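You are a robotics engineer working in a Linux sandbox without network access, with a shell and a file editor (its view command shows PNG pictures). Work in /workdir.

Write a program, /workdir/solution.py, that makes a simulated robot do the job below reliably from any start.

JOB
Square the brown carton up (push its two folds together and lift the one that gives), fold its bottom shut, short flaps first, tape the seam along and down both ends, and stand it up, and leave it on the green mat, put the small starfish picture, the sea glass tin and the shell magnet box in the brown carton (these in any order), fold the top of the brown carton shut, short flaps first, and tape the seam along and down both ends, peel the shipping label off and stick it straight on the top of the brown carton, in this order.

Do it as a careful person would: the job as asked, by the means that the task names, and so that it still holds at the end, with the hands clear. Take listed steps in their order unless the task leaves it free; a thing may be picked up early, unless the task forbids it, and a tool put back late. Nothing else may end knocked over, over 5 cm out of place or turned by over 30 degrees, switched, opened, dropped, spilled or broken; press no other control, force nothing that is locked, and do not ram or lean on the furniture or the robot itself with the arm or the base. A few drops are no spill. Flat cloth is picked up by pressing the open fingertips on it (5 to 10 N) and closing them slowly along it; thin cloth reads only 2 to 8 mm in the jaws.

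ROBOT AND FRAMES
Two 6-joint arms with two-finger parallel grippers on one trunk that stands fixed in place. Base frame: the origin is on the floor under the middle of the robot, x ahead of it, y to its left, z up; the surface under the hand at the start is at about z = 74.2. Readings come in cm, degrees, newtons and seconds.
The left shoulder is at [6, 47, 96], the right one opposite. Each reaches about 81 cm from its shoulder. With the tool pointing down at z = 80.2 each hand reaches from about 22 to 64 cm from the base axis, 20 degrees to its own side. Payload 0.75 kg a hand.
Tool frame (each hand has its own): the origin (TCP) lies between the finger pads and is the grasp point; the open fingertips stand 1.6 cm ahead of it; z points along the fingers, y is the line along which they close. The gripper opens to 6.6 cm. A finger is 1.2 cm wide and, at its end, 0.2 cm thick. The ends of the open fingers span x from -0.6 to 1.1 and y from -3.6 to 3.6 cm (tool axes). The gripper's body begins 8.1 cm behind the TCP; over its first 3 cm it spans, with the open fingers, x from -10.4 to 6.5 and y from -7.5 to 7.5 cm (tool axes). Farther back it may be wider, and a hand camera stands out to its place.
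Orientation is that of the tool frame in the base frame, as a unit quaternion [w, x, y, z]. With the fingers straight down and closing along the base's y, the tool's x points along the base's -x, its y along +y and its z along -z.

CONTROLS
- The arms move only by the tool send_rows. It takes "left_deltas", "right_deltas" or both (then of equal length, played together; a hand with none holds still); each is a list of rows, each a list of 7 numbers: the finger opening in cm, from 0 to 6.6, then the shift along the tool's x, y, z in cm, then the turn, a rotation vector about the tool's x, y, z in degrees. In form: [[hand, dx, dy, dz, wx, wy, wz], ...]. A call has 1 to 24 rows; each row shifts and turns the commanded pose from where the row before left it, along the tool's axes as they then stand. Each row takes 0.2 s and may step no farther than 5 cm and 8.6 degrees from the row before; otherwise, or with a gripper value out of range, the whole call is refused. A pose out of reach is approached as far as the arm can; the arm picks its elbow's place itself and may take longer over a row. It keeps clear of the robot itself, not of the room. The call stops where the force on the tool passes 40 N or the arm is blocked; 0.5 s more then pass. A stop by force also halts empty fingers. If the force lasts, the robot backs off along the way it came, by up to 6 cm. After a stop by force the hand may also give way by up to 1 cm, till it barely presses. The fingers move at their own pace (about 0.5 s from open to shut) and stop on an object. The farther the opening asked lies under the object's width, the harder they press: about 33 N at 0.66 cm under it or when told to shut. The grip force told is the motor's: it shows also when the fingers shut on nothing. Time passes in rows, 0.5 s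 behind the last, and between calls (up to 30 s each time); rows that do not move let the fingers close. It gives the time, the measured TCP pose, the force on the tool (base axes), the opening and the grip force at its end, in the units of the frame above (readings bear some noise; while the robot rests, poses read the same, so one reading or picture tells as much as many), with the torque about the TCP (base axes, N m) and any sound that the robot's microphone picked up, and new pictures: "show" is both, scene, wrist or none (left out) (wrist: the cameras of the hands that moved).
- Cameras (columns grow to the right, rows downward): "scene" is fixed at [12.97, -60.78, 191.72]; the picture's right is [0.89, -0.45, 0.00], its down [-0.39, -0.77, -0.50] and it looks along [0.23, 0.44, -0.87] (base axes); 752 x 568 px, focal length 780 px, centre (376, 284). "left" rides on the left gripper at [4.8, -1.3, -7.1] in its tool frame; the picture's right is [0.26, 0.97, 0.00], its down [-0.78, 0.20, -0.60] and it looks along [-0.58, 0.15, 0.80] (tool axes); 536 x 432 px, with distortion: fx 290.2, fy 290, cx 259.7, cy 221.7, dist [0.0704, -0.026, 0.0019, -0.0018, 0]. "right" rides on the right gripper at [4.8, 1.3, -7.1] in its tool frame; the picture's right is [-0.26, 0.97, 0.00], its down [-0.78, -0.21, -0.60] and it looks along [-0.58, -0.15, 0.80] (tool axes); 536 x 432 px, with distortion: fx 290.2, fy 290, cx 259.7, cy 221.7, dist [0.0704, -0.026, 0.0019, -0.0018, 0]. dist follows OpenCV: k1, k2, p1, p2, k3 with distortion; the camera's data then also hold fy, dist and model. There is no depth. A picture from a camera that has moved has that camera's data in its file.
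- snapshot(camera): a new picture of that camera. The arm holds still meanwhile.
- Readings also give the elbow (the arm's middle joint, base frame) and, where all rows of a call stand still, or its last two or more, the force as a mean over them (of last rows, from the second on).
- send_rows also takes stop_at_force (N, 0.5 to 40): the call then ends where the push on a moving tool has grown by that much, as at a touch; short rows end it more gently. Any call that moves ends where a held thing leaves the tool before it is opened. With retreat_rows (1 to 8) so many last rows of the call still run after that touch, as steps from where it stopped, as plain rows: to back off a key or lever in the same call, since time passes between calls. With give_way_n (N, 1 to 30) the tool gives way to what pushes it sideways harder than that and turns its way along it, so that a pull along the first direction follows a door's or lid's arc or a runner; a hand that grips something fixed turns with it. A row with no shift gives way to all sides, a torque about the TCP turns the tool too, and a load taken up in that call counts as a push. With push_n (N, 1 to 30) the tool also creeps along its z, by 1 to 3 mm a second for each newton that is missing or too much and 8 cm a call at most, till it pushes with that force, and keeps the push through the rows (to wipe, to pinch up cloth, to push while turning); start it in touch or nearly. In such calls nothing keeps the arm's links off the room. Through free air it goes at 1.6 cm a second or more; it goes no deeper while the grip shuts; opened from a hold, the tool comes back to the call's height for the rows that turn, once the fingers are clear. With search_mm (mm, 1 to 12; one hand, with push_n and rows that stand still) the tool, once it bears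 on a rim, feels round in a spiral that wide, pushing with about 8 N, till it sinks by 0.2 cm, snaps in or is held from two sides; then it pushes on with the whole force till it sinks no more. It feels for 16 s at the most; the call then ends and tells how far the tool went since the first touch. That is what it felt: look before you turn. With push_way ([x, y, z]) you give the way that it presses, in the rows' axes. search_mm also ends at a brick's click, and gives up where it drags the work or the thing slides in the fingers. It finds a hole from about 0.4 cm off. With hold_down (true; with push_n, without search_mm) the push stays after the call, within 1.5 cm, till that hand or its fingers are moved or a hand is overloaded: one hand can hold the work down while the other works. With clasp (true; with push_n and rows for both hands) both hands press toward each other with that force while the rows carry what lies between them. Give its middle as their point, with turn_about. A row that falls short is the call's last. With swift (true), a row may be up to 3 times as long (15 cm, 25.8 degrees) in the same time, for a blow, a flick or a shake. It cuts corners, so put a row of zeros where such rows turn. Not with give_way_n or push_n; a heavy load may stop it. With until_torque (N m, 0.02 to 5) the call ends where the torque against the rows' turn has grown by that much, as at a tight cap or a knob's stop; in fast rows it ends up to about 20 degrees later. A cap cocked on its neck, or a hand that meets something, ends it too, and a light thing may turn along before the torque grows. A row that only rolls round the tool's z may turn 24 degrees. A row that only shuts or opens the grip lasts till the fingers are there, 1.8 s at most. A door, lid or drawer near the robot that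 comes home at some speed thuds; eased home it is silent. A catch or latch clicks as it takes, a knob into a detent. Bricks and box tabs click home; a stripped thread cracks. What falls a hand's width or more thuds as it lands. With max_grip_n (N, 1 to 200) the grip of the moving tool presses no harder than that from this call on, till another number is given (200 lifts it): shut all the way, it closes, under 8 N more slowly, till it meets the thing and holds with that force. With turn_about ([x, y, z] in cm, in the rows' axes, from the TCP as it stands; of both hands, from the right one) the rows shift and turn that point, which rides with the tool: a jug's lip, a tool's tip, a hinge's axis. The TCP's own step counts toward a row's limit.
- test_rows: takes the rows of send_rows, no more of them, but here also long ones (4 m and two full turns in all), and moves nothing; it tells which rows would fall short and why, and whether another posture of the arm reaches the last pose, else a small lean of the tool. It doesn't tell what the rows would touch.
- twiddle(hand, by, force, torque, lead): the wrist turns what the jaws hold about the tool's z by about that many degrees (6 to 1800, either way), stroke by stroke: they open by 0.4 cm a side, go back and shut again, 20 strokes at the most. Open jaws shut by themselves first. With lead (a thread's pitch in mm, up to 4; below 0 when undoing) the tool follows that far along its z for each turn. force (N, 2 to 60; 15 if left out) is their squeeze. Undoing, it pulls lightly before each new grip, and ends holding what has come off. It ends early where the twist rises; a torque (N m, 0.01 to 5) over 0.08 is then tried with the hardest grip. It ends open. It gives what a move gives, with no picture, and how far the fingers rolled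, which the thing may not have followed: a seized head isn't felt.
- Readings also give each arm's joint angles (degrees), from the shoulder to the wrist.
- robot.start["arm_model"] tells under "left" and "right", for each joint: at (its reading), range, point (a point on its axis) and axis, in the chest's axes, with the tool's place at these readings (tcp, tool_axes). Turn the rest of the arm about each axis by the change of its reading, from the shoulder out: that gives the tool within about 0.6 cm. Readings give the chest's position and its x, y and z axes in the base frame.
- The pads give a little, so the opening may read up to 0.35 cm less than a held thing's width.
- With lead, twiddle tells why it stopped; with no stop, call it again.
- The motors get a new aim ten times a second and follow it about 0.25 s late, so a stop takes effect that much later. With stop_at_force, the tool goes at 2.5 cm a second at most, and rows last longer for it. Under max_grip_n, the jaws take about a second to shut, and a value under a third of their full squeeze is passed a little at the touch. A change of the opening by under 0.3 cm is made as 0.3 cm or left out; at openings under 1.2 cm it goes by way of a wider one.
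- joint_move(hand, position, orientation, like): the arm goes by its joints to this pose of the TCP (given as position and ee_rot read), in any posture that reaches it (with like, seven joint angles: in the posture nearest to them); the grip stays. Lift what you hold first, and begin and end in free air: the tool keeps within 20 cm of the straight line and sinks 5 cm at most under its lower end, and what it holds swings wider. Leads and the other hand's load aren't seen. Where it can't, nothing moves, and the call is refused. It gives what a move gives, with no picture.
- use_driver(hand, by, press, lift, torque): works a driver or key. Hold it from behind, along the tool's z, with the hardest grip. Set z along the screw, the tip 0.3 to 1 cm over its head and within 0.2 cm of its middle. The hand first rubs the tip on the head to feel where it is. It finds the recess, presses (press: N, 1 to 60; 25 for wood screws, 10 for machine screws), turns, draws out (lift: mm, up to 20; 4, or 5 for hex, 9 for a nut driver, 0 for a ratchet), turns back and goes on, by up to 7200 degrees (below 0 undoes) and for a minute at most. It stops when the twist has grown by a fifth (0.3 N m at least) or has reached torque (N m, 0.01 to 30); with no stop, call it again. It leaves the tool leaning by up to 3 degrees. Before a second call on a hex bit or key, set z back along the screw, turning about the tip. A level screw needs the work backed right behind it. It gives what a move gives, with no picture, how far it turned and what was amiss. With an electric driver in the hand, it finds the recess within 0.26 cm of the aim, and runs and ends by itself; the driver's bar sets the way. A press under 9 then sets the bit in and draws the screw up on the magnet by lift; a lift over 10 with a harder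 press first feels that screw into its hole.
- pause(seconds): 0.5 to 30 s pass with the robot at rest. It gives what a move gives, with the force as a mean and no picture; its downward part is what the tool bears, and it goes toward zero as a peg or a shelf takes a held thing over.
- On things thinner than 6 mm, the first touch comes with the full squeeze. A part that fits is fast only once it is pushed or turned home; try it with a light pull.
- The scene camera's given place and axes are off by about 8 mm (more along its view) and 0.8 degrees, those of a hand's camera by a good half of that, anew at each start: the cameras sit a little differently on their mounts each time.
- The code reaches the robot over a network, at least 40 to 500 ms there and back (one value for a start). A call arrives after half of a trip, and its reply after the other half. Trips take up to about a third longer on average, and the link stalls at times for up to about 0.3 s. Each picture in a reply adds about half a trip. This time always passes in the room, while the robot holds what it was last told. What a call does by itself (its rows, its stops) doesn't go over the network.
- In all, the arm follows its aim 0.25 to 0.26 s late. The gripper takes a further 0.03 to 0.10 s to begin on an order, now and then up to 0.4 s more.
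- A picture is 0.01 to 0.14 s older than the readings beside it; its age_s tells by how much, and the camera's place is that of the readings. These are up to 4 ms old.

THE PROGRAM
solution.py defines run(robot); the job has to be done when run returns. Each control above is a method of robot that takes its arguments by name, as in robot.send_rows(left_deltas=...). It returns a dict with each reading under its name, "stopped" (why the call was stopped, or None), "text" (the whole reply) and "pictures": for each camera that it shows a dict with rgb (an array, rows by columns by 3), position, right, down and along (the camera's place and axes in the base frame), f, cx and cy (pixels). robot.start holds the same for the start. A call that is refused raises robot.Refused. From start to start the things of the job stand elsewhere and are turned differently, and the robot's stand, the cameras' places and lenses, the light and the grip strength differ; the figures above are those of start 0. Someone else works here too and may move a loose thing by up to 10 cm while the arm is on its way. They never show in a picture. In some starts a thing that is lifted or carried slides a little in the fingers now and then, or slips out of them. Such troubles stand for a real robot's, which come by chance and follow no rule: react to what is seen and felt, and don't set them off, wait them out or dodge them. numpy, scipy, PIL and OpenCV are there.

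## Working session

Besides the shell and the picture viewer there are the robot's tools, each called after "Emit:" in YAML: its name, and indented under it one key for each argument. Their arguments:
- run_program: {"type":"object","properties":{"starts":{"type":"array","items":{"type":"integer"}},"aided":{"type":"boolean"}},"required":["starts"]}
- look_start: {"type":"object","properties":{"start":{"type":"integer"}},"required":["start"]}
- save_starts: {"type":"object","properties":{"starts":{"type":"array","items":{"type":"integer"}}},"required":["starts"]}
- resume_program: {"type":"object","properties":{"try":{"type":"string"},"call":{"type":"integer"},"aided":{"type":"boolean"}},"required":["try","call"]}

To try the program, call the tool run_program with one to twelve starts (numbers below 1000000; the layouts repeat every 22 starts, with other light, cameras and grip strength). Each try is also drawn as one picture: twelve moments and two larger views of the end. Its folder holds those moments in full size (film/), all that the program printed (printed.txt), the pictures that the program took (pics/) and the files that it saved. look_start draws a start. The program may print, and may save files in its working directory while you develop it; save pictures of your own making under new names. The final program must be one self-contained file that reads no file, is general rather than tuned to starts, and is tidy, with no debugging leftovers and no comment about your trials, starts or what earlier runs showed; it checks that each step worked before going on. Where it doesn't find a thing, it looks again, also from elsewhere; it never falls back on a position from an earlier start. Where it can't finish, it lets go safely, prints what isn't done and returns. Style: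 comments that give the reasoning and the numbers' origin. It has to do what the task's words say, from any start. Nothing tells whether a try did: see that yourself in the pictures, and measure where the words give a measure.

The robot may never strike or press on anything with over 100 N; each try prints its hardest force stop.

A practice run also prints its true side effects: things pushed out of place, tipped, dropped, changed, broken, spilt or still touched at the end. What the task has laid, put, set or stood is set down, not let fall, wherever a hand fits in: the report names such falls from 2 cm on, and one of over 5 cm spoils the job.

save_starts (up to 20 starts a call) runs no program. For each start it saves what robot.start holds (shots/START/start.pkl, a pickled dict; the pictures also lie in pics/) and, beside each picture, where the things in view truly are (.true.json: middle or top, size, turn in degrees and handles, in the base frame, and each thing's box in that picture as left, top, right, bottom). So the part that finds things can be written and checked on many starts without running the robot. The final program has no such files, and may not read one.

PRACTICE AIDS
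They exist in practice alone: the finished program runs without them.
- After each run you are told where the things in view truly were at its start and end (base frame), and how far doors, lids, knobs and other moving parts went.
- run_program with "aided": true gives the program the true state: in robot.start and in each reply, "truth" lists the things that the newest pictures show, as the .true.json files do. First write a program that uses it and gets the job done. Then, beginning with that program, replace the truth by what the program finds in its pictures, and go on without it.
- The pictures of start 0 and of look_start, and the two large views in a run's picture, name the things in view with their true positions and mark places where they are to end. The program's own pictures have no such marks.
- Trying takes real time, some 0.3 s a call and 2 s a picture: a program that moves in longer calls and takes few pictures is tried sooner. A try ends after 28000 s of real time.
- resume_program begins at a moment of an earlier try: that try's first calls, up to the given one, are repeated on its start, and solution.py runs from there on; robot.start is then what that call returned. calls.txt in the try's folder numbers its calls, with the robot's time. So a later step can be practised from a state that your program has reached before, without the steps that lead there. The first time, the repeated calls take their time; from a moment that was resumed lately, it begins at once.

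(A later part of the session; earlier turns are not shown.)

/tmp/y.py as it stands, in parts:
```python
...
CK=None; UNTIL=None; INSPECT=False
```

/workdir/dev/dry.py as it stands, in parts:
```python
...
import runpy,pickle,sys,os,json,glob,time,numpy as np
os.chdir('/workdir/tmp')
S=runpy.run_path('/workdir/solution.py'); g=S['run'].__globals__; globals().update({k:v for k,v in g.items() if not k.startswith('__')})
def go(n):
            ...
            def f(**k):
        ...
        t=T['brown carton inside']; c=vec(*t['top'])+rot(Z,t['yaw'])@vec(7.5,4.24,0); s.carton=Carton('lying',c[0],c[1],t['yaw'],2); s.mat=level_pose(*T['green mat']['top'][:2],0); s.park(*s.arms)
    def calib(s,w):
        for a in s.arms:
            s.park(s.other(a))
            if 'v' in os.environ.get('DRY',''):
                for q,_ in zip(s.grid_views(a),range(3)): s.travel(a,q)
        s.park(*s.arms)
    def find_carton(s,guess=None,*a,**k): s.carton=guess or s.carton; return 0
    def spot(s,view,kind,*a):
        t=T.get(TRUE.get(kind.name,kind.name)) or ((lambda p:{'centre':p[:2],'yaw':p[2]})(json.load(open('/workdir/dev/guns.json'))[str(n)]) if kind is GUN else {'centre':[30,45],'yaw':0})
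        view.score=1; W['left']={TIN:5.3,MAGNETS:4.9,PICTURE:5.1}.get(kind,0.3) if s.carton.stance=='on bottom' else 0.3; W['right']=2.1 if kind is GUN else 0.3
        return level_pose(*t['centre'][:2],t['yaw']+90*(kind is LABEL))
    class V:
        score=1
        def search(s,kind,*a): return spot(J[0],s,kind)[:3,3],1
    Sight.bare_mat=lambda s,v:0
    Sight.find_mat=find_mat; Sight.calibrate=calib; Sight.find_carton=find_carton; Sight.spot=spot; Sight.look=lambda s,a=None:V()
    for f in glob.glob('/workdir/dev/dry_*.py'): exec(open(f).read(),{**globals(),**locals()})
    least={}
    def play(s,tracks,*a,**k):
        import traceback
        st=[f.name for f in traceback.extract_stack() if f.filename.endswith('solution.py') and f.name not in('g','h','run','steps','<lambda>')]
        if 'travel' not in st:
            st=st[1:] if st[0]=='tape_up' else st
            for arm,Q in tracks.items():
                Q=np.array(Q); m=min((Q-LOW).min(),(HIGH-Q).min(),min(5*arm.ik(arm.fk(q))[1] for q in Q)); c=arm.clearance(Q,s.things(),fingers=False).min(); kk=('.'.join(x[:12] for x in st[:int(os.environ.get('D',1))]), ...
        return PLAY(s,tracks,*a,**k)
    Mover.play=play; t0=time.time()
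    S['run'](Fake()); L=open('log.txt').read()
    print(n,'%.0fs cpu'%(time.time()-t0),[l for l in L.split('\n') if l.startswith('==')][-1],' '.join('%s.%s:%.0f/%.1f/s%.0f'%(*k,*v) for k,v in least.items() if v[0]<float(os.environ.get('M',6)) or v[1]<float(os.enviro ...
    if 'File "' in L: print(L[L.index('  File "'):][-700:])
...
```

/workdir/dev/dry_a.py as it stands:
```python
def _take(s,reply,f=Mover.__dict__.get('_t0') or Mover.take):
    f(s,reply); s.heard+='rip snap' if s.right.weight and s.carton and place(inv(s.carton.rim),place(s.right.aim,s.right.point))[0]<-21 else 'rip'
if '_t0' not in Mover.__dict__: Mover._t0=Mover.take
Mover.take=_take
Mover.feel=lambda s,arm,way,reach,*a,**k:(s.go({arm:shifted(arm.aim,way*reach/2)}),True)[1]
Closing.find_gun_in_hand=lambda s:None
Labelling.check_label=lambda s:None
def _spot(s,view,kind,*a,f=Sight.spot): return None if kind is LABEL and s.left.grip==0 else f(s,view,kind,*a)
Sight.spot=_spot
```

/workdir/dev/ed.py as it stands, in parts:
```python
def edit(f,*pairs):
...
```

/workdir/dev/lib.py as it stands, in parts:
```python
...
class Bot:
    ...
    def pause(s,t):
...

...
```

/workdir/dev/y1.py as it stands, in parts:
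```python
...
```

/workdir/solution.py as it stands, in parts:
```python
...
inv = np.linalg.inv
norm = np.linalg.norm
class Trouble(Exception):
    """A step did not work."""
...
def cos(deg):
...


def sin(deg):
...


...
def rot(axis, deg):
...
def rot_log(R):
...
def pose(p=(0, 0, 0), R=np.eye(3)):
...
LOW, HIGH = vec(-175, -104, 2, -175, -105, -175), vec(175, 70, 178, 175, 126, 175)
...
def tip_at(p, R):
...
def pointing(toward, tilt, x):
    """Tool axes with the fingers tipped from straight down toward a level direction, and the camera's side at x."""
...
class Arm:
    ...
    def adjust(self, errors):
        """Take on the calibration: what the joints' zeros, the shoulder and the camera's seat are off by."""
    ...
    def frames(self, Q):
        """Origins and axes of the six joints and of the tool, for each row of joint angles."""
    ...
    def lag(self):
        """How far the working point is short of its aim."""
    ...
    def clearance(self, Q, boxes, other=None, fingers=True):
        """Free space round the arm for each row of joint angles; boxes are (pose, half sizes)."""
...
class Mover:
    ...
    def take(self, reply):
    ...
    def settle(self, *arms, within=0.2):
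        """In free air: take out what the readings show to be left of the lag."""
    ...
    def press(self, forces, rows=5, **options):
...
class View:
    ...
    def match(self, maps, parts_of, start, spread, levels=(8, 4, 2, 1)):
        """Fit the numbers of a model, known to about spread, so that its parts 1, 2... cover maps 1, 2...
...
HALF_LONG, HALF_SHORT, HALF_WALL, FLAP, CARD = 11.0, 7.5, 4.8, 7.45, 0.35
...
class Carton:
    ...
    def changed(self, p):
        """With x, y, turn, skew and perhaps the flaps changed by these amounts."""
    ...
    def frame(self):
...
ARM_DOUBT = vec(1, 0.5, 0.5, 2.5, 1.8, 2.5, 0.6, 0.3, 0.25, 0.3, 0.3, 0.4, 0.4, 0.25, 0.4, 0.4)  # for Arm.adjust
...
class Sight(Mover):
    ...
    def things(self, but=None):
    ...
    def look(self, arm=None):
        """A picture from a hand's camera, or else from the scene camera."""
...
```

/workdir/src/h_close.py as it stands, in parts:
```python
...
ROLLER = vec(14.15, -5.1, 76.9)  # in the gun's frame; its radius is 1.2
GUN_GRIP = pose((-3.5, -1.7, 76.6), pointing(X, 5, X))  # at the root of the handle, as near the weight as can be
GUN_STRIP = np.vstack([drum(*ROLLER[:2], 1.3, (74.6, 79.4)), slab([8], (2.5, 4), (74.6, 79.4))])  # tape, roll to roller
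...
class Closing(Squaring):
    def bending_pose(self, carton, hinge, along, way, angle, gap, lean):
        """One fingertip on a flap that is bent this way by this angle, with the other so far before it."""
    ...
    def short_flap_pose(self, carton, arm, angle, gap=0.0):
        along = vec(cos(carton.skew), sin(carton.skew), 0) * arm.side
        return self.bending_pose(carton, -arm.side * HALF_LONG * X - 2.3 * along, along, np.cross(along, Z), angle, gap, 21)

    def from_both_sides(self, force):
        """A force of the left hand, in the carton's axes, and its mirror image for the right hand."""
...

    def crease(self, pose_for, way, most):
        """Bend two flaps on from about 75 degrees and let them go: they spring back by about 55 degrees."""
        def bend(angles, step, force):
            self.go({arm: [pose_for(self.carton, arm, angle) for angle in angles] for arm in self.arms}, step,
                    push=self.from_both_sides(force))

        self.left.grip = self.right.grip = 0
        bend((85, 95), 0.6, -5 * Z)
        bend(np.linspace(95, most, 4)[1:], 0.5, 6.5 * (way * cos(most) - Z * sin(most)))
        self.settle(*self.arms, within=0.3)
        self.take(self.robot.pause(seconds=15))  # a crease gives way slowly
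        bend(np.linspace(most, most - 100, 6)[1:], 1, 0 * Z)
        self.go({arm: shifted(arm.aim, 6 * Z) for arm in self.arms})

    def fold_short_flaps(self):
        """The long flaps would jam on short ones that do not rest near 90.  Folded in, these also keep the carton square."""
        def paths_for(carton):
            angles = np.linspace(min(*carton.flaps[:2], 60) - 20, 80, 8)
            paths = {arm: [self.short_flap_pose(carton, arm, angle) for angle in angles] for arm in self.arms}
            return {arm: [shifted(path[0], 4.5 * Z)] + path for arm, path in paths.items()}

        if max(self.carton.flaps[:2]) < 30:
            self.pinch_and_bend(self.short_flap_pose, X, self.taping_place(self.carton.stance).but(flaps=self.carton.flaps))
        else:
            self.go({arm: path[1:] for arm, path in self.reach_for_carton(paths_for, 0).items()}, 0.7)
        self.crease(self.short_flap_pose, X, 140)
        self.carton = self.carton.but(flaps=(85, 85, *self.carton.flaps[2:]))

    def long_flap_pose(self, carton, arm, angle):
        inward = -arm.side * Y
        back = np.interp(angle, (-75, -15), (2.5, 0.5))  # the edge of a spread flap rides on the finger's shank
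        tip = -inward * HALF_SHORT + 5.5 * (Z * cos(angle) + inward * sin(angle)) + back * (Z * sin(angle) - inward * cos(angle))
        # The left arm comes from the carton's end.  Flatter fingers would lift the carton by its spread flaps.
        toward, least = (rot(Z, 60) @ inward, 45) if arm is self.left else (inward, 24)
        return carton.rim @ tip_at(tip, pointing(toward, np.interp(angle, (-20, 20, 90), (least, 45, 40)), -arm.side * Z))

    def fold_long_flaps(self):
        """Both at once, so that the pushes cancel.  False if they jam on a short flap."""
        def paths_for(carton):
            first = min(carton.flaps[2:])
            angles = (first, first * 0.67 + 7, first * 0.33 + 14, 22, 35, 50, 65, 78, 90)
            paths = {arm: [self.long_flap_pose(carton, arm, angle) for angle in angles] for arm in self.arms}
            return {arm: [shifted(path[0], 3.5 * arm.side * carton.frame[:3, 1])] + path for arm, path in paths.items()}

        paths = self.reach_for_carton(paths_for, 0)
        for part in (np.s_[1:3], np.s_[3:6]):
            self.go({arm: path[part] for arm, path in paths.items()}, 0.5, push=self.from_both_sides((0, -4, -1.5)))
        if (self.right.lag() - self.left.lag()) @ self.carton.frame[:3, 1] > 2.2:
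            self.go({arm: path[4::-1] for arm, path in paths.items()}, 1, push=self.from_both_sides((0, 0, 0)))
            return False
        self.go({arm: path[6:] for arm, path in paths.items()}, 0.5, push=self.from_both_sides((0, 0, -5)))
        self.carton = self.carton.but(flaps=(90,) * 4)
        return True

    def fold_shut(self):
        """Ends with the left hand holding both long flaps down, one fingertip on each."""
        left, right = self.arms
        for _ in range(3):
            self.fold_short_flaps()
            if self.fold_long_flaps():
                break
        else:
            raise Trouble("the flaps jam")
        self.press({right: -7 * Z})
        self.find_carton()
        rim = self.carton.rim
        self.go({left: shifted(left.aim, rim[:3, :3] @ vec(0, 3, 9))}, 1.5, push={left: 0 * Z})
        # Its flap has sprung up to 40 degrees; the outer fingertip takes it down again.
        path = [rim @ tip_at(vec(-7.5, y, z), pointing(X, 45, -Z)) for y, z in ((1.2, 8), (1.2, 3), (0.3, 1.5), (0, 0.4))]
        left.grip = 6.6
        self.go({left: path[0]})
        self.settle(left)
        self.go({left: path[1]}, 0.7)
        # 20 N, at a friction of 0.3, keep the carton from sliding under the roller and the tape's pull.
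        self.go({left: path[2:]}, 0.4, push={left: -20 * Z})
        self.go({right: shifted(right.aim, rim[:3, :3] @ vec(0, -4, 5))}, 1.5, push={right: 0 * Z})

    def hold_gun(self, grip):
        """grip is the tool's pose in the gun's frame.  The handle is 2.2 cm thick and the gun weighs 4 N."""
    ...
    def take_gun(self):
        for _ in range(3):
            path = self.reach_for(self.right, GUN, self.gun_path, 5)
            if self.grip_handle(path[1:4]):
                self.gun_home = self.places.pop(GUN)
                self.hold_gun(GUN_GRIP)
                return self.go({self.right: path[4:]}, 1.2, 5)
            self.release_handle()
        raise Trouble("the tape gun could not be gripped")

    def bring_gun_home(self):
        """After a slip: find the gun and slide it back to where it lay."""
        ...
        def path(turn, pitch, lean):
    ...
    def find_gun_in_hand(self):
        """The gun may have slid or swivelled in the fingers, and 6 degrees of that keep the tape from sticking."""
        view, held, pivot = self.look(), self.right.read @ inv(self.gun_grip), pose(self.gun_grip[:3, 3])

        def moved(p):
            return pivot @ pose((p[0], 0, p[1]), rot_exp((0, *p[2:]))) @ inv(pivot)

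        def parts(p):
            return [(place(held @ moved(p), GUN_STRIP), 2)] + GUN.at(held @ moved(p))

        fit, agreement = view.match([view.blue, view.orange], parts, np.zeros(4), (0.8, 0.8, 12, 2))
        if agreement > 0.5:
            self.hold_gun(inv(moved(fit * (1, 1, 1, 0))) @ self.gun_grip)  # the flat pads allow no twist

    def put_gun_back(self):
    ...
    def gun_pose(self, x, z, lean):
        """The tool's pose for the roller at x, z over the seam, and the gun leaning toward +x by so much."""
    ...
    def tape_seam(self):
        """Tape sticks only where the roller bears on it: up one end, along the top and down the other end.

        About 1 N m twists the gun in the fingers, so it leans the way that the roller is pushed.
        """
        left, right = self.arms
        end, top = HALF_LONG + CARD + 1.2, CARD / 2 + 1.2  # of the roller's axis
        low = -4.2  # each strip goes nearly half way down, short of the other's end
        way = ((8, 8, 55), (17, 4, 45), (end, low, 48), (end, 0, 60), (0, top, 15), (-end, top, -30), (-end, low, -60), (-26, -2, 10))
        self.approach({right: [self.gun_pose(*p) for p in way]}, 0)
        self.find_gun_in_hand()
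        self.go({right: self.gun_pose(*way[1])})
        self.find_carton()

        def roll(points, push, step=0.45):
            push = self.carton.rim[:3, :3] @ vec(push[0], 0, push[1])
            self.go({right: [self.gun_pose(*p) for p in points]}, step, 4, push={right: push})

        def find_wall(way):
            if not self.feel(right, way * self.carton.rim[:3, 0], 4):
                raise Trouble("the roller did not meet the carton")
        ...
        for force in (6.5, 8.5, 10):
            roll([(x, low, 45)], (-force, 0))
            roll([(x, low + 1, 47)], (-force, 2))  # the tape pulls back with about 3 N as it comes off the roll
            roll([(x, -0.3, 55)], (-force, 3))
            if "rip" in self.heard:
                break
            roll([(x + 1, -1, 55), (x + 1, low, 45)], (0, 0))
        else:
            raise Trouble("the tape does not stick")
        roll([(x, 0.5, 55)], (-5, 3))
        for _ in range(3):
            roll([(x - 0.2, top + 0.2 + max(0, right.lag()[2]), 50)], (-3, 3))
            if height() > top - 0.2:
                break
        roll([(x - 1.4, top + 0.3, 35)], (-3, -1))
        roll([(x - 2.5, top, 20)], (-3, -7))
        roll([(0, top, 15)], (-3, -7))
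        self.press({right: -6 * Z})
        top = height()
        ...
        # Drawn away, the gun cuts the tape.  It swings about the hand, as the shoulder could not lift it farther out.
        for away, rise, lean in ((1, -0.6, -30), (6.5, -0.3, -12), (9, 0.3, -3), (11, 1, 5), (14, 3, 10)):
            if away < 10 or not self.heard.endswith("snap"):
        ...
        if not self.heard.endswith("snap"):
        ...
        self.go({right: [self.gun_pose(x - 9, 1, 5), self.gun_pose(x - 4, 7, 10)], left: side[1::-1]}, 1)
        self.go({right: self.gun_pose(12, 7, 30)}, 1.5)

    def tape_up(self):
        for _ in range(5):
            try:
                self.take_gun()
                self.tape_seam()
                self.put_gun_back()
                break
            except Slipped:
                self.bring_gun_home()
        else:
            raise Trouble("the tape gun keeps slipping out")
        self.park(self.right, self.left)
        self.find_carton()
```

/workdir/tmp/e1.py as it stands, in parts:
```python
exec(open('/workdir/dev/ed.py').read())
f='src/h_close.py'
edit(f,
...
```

```bash
cd /workdir; cat > tmp/e.py <<'E'
exec(open('/workdir/dev/ed.py').read())
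edit('src/h_close.py',
("pointing(X, 5, X))  # at the root","pointing(X, 0, X))  # at the root"),
("""        return self.bending_pose(carton, -arm.side * HALF_LONG * X - 2.3 * along, along, np.cross(along, Z), angle, gap, 21)
""","""        # The near camera has to dip in between the long flaps before the hand leans to lift the far one over them.
        lean = np.interp(angle, (105, 140), (10, 21))
        return self.bending_pose(carton, -arm.side * HALF_LONG * X - 2.3 * along, along, np.cross(along, Z), angle, gap, lean)
"""),
("""        bend(np.linspace(95, most, 4)[1:], 0.5, 6.5 * (way * cos(most) - Z * sin(most)))
        self.settle(*self.arms, within=0.3)
        self.take(self.robot.pause(seconds=15))  # a crease gives way slowly
        bend(np.linspace(most, most - 100, 6)[1:], 1, 0 * Z)
""","""        bend(np.linspace(95, most, 6)[1:], 0.5, 6.5 * (way * cos(most) - Z * sin(most)))
        self.settle(*self.arms, within=1.2)
        self.dwell()
        bend(np.linspace(most, most - 105, 11)[1:], 1, 0 * Z)
"""),
("""    def crease(self, pose_for, way, most):""","""    def dwell(self):
        self.take(self.robot.pause(seconds=15))  # a crease gives way slowly

    def crease(self, pose_for, way, most):"""),
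("self.crease(self.short_flap_pose, X, 140)","self.crease(self.short_flap_pose, X, 146)"),
("""        # The left arm comes from the carton's end.  Flatter fingers would lift the carton by its spread flaps.
        toward, least = (rot(Z, 60) @ inward, 45) if arm is self.left else (inward, 24)
        return carton.rim @ tip_at(tip, pointing(toward, np.interp(angle, (-20, 20, 90), (least, 45, 40)), -arm.side * Z))
""","""        # Each arm comes aslant from its own end.  Flatter fingers would lift the carton by its spread flaps.
        slant, least = (60, 45) if arm is self.left else (30, 27)
        tilt = np.interp(angle, (-20, 20, 90), (least, 45, 40))
        return carton.rim @ tip_at(tip, pointing(rot(Z, slant) @ inward, tilt, -arm.side * Z))
"""),
("""            angles = (first, first * 0.67 + 7, first * 0.33 + 14, 22, 35, 50, 65, 78, 90)
""","""            angles = np.maximum((first, first * 0.67 + 7, first * 0.33 + 14, 22, 35, 50, 65, 78, 90), first - 5)
"""),
("""        if (self.right.lag() - self.left.lag()) @ self.carton.frame[:3, 1] > 2.2:
            self.go({arm: path[4::-1] for arm, path in paths.items()}, 1, push=self.from_both_sides((0, 0, 0)))
            return False
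        self.go({arm: path[6:]""","""        for force in (4, 4, 7, 7, 10, 10, 13, 13, None):
            if (self.right.lag() - self.left.lag()) @ self.carton.frame[:3, 1] < 1.2:
                break
            if force is None:
                self.go({arm: path[4::-1] for arm, path in paths.items()}, 1, push=self.from_both_sides((0, 0, 0)))
                return False
            self.press(self.from_both_sides((0, -force, -0.3 * force)), 20)
        self.go({arm: path[6:]"""),
("""        for _ in range(3):
            self.fold_short_flaps()
            if self.fold_long_flaps():""","""        for _ in range(3):
            if max(self.carton.flaps[2:]) < 25:
                self.fold_short_flaps()
            if self.fold_long_flaps():"""),
("""        view, held, pivot = self.look(), self.right.read""","""        view, held, pivot = self.look(self.left), self.right.read"""),
("""        fit, agreement = view.match([view.blue, view.orange], parts, np.zeros(4), (0.8, 0.8, 12, 2))
        if agreement > 0.5:
            self.hold_gun(inv(moved(fit * (1, 1, 1, 0))) @ self.gun_grip)  # the flat pads allow no twist
""","""        for swivel in (0, 20, 40, -20):
            fit, agreement = view.match([view.blue, view.orange], parts, (0, 0, swivel, 0), (0.3, 0.3, 12, 1))
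            if agreement > 0.7:
                self.hold_gun(inv(moved(fit * (1, 1, 1, 0))) @ self.gun_grip)  # the flat pads allow no twist
                break
        return norm(rot_log(GUN_GRIP[:3, :3].T @ self.gun_grip[:3, :3]))
"""),
("""                self.hold_gun(GUN_GRIP)
                return self.go({self.right: path[4:]}, 1.2, 5)
""","""                self.hold_gun(GUN_GRIP)
                self.go({self.right: path[4:]}, 1.2, 5)
                return self.hold_gun(GUN_GRIP @ pose(R=rot(Y, 5)))  # its nose sinks by about that much as it comes up
"""),
("""        way = ((8, 8, 55), (17, 4, 45), (end, low, 48)""","""        way = ((7, 6, 30), (17, 4, 45), (end, low, 48)"""),
("""        self.find_gun_in_hand()
        self.go({right: self.gun_pose(*way[1])})
""","""        if self.find_gun_in_hand() > 16:
            return False
        self.go({right: self.gun_pose(*way[1])})
"""),
("""        else:
            raise Trouble("the tape does not stick")
""","""        else:
            roll([(x + 3, low, 45), way[1]], (0, 0), 1)
            return False
"""),
("""        self.go({right: self.gun_pose(12, 7, 30)}, 1.5)

    def tape_up(self):
        for _ in range(5):
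            try:
                self.take_gun()
                self.tape_seam()
                self.put_gun_back()
                break
            except Slipped:
                self.bring_gun_home()
        else:
            raise Trouble("the tape gun keeps slipping out")
""","""        return True

    def tape_up(self):
        for _ in range(5):
            try:
                self.take_gun()
                taped = self.tape_seam()
                self.put_gun_back()
                if taped:
                    break
            except Slipped:
                self.bring_gun_home()
        else:
            raise Trouble("the tape could not be got to stick")
"""))
edit('dev/dry_a.py',("Closing.find_gun_in_hand=lambda s:None","""def _fg(s):
    s.hold_gun(GUN_GRIP@pose(R=rot(Y,float(os.environ.get('SW',np.random.uniform(1,11)))))); return 0
Closing.find_gun_in_hand=_fg"""))
E
python3 tmp/e.py; python3 - <<'E'
s=open('/workdir/dev/dry.py').read()
s=s.replace("def find_carton(s,guess=None,*a,**k): s.carton=guess or s.carton; return 0","""def find_carton(s,guess=None,*a,**k):
        s.carton=guess or s.carton
        st=[f.name for f in __import__('traceback').extract_stack()]
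        if not any(n in st for n in('reach_for_carton','tape_seam','fold_shut')) or 'fold_long_flaps' in st and not getattr(s.carton,'j',0):
            if 'fold_long_flaps' in st and s.jit: return 0
            s.jit='fold_long_flaps' in st
            d=np.random.uniform(-1,1,4)*(1,1,3.5,0)*float(os.environ.get('J',1)); s.carton=s.carton.changed(d); return 2*s.jit
        return 0
    Sight.jit=False""")
s=s.replace("    def calib(s,w):\n        for a in s.arms:\n","    np.random.seed(n+100*int(os.environ.get('SEED',0)))\n    def calib(s,w):\n        for a in s.arms:\n            if w==5: e=np.random.normal(size=16)*ARM_DOUBT*float(os.environ.get('J',1)); a.adjust(e); a.q=a.q+e[:6]\n")
s=s.replace("Q=np.array(Q); m=min((Q-LOW).min(),(HIGH-Q).min()","Q=np.array(Q); m=min((Q-arm.zero-LOW).min(),(HIGH-Q+arm.zero).min()")
s=s.replace("""        if 'travel' not in st:
""","""        if 'travel' in st and s.right in tracks and s.right.weight:
            R=s.right.frames(np.array(tracks[s.right]))[-1][1]; tw=np.abs(np.cross(s.right.balance,R[:,2])[:,1]*4).max(); TW.append(round(tw))
        if 'travel' not in st:
""")
s=s.replace("    least={}\n","    least={}; TW=[]\n").replace("[-1],' '.join(","[-1],'tw',*TW,' '.join(")
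s=s.replace("c=arm.clearance(Q,s.things(),fingers=False).min()","w=arm.weight; arm.weight=0; c=arm.clearance(Q,s.things(),fingers=False).min(); arm.weight=w")
open('/workdir/dev/dry.py','w').write(s)
E
cat > dev/dr.sh <<'E'
#!/bin/bash
# dry run from the very start on two cores, leaving solution.py as it was
cd /workdir; sed "s/^CK=.*/CK=None; UNTIL=${U:-None}; INSPECT=False/" dev/y1.py > /tmp/y.py; cat src/[a-y]_*.py dev/harness.py /tmp/y.py > tmp/solution.py
export M=${M:-8} C=${C:-1} OMP_NUM_THREADS=1 OPENBLAS_NUM_THREADS=1
echo "$@" | xargs -n1 -P2 timeout 280 python3 dev/dry.py
E
sed -i "s#os.chdir('/workdir/tmp')#os.makedirs('/tmp/dry'+sys.argv[1],exist_ok=True); os.chdir('/tmp/dry'+sys.argv[1])#; s#run_path('/workdir/solution.py')#run_path('/workdir/tmp/solution.py')#" dev/dry.py; cat dev/mk.sh; time dev/dr.sh 0 1 2 3 4 5 6 7 8 9
```

```text
#!/bin/bash
cd /workdir; cat src/[a-y]_*.py dev/harness.py "$@" > solution.py; python3 -m py_compile solution.py
1 35s cpu == tape2 call 257 t 666 tw 11 11 10 fold_shut.l:7/9.3/s17 take_gun.r:8/-2.1/s39 tape_seam.r:28/-0.2/s22 put_gun_back.r:11/-2.9/s28 turn.l:25/0.6/s34 turn.r:5/1.3/s48 load.l:17/-2.2/s21
  File "/workdir/tmp/solution.py", line 498, in travel
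    corners = plan(arm.q, goal, lambda Q: arm.clearance(Q, boxes, self.other(arm)))
  File "/workdir/tmp/solution.py", line 351, in plan
    raise Trouble("no free way for the arm")
<run_path>.Trouble: no free way for the arm


0 44s cpu == end call 369 t 948 tw 11 12 7 3 3 12 12 2 1 8 11 fold_shut.l:5/9.6/s9 take_gun.r:12/-4.9/s48 tape_seam.r:22/0.3/s22 tape_seam.l:25/11.1/s9 put_gun_back.r:14/-4.9/s39 turn.l:10/1.0/s42 load.l:21/-2.2/s28 stick_label.l:25/-1.4/s19
2 32s cpu == tape2 call 259 t 667 tw 11 11 10 stand_on_top.l:20/0.9/s42 fold_shut.l:6/9.4/s12 take_gun.r:9/-2.1/s30 tape_seam.r:25/0.5/s22 tape_seam.l:29/9.5/s10 put_gun_back.r:9/-2.9/s30 load.l:7/-2.2/s21
  File "/workdir/tmp/solution.py", line 498, in travel
    corners = plan(arm.q, goal, lambda Q: arm.clearance(Q, boxes, self.other(arm)))
  File "/workdir/tmp/solution.py", line 351, in plan
    raise Trouble("no free way for the arm")
<run_path>.Trouble: no free way for the arm


3 31s cpu == end call 381 t 968 tw 11 11 10 11 fold_shut.l:5/10.4/s11 take_gun.r:13/-2.1/s30 tape_seam.r:25/0.1/s24 put_gun_back.r:13/-2.9/s24 turn.l:16/0.7/s46 load.l:10/-2.2/s32 stick_label.l:25/-1.4/s16
4 31s cpu == end call 373 t 940 tw 11 11 10 11 square_up.l:13/-0.5/s26 fold_shut.l:3/9.7/s15 take_gun.r:10/-2.1/s28 tape_seam.r:27/-0.4/s17 put_gun_back.r:9/-2.9/s17 turn.l:25/0.7/s46 load.l:12/-2.2/s27 stick_label.l:32/-1.4/s18
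5 28s cpu == end call 375 t 956 tw 11 11 11 11 square_up.l:5/-0.5/s30 square_up.r:34/4.5/s9 fold_shut.l:4/9.9/s12 take_gun.r:8/-2.1/s29 tape_seam.r:25/0.7/s18 put_gun_back.r:7/-2.9/s18 turn.l:17/0.7/s47 load.l:6/-2.2/s31 stick_label.l:31/-1.4/s16
6 27s cpu == end call 380 t 958 tw 11 11 11 11 square_up.l:14/-0.1/s26 take_gun.r:8/-2.1/s29 tape_seam.r:24/0.8/s29 tape_seam.l:29/9.8/s9 put_gun_back.r:8/-2.9/s22 turn.l:15/0.4/s45 load.l:4/-2.2/s22 stick_label.l:30/-1.4/s19
7 31s cpu == end call 365 t 938 tw 11 11 10 11 square_up.l:8/2.5/s33 fold_shut.l:2/11.4/s11 fold_shut.r:8/9.7/s24 take_gun.r:14/-2.1/s35 tape_seam.r:27/0.6/s22 put_gun_back.r:15/-2.9/s30 turn.l:16/0.0/s45 turn.r:18/0.8/s49 load.l:6/-2.2/s32 stick_label.l:18/-1.4/s27
8 28s cpu == tape call 80 t 207 tw 11 1 square_up.l:2/2.2/s33 fold_shut.l:4/14.4/s21 take_gun.r:15/-2.1/s49
  File "/workdir/tmp/solution.py", line 498, in travel
    corners = plan(arm.q, goal, lambda Q: arm.clearance(Q, boxes, self.other(arm)))
  File "/workdir/tmp/solution.py", line 351, in plan
    raise Trouble("no free way for the arm")
<run_path>.Trouble: no free way for the arm


9 39s cpu == end call 372 t 946 tw 12 1 2 11 12 1 1 11 square_up.l:13/0.1/s22 fold_shut.l:2/10.0/s13 take_gun.r:8/-2.1/s34 tape_seam.r:26/-0.5/s29 put_gun_back.r:8/-2.9/s27 turn.l:21/0.8/s47 load.l:15/-2.2/s27 stick_label.l:21/-1.5/s15
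real	2m56.291s
user	5m9.262s
sys	0m1.379s
```

```bash
cd /workdir && wc -l src/*.py dev/*.py
```

```text
   120 src/a_geom.py
   412 src/b_arm.py
   140 src/c_view.py
   141 src/d_things.py
    96 src/e_calib.py
   210 src/f_sight.py
   152 src/g_square.py
   339 src/h_close.py
    74 src/i_turn.py
    89 src/j_load.py
   114 src/k_label.py
    49 dev/base0.py
    30 dev/ck.py
    72 dev/dry.py
    11 dev/dry_a.py
    15 dev/e1.py
    19 dev/e2.py
    13 dev/e3.py
    21 dev/e4.py
    21 dev/e5.py
    17 dev/e6.py
    26 dev/e7.py
    19 dev/e8.py
     5 dev/ed.py
     7 dev/guns.py
   137 dev/harness.py
    65 dev/harness_old.py
    18 dev/ikgun.py
    19 dev/jfit.py
    18 dev/kfit.py
   259 dev/lib.py
    15 dev/mont.py
    16 dev/v.py
    74 dev/x0.py
     4 dev/x1.py
    16 dev/x2.py
    16 dev/x3.py
    18 dev/x4.py
    31 dev/x5.py
    20 dev/y1.py
    18 dev/y2.py
    16 dev/z1.py
    41 dev/z2.py
  3013 total
```

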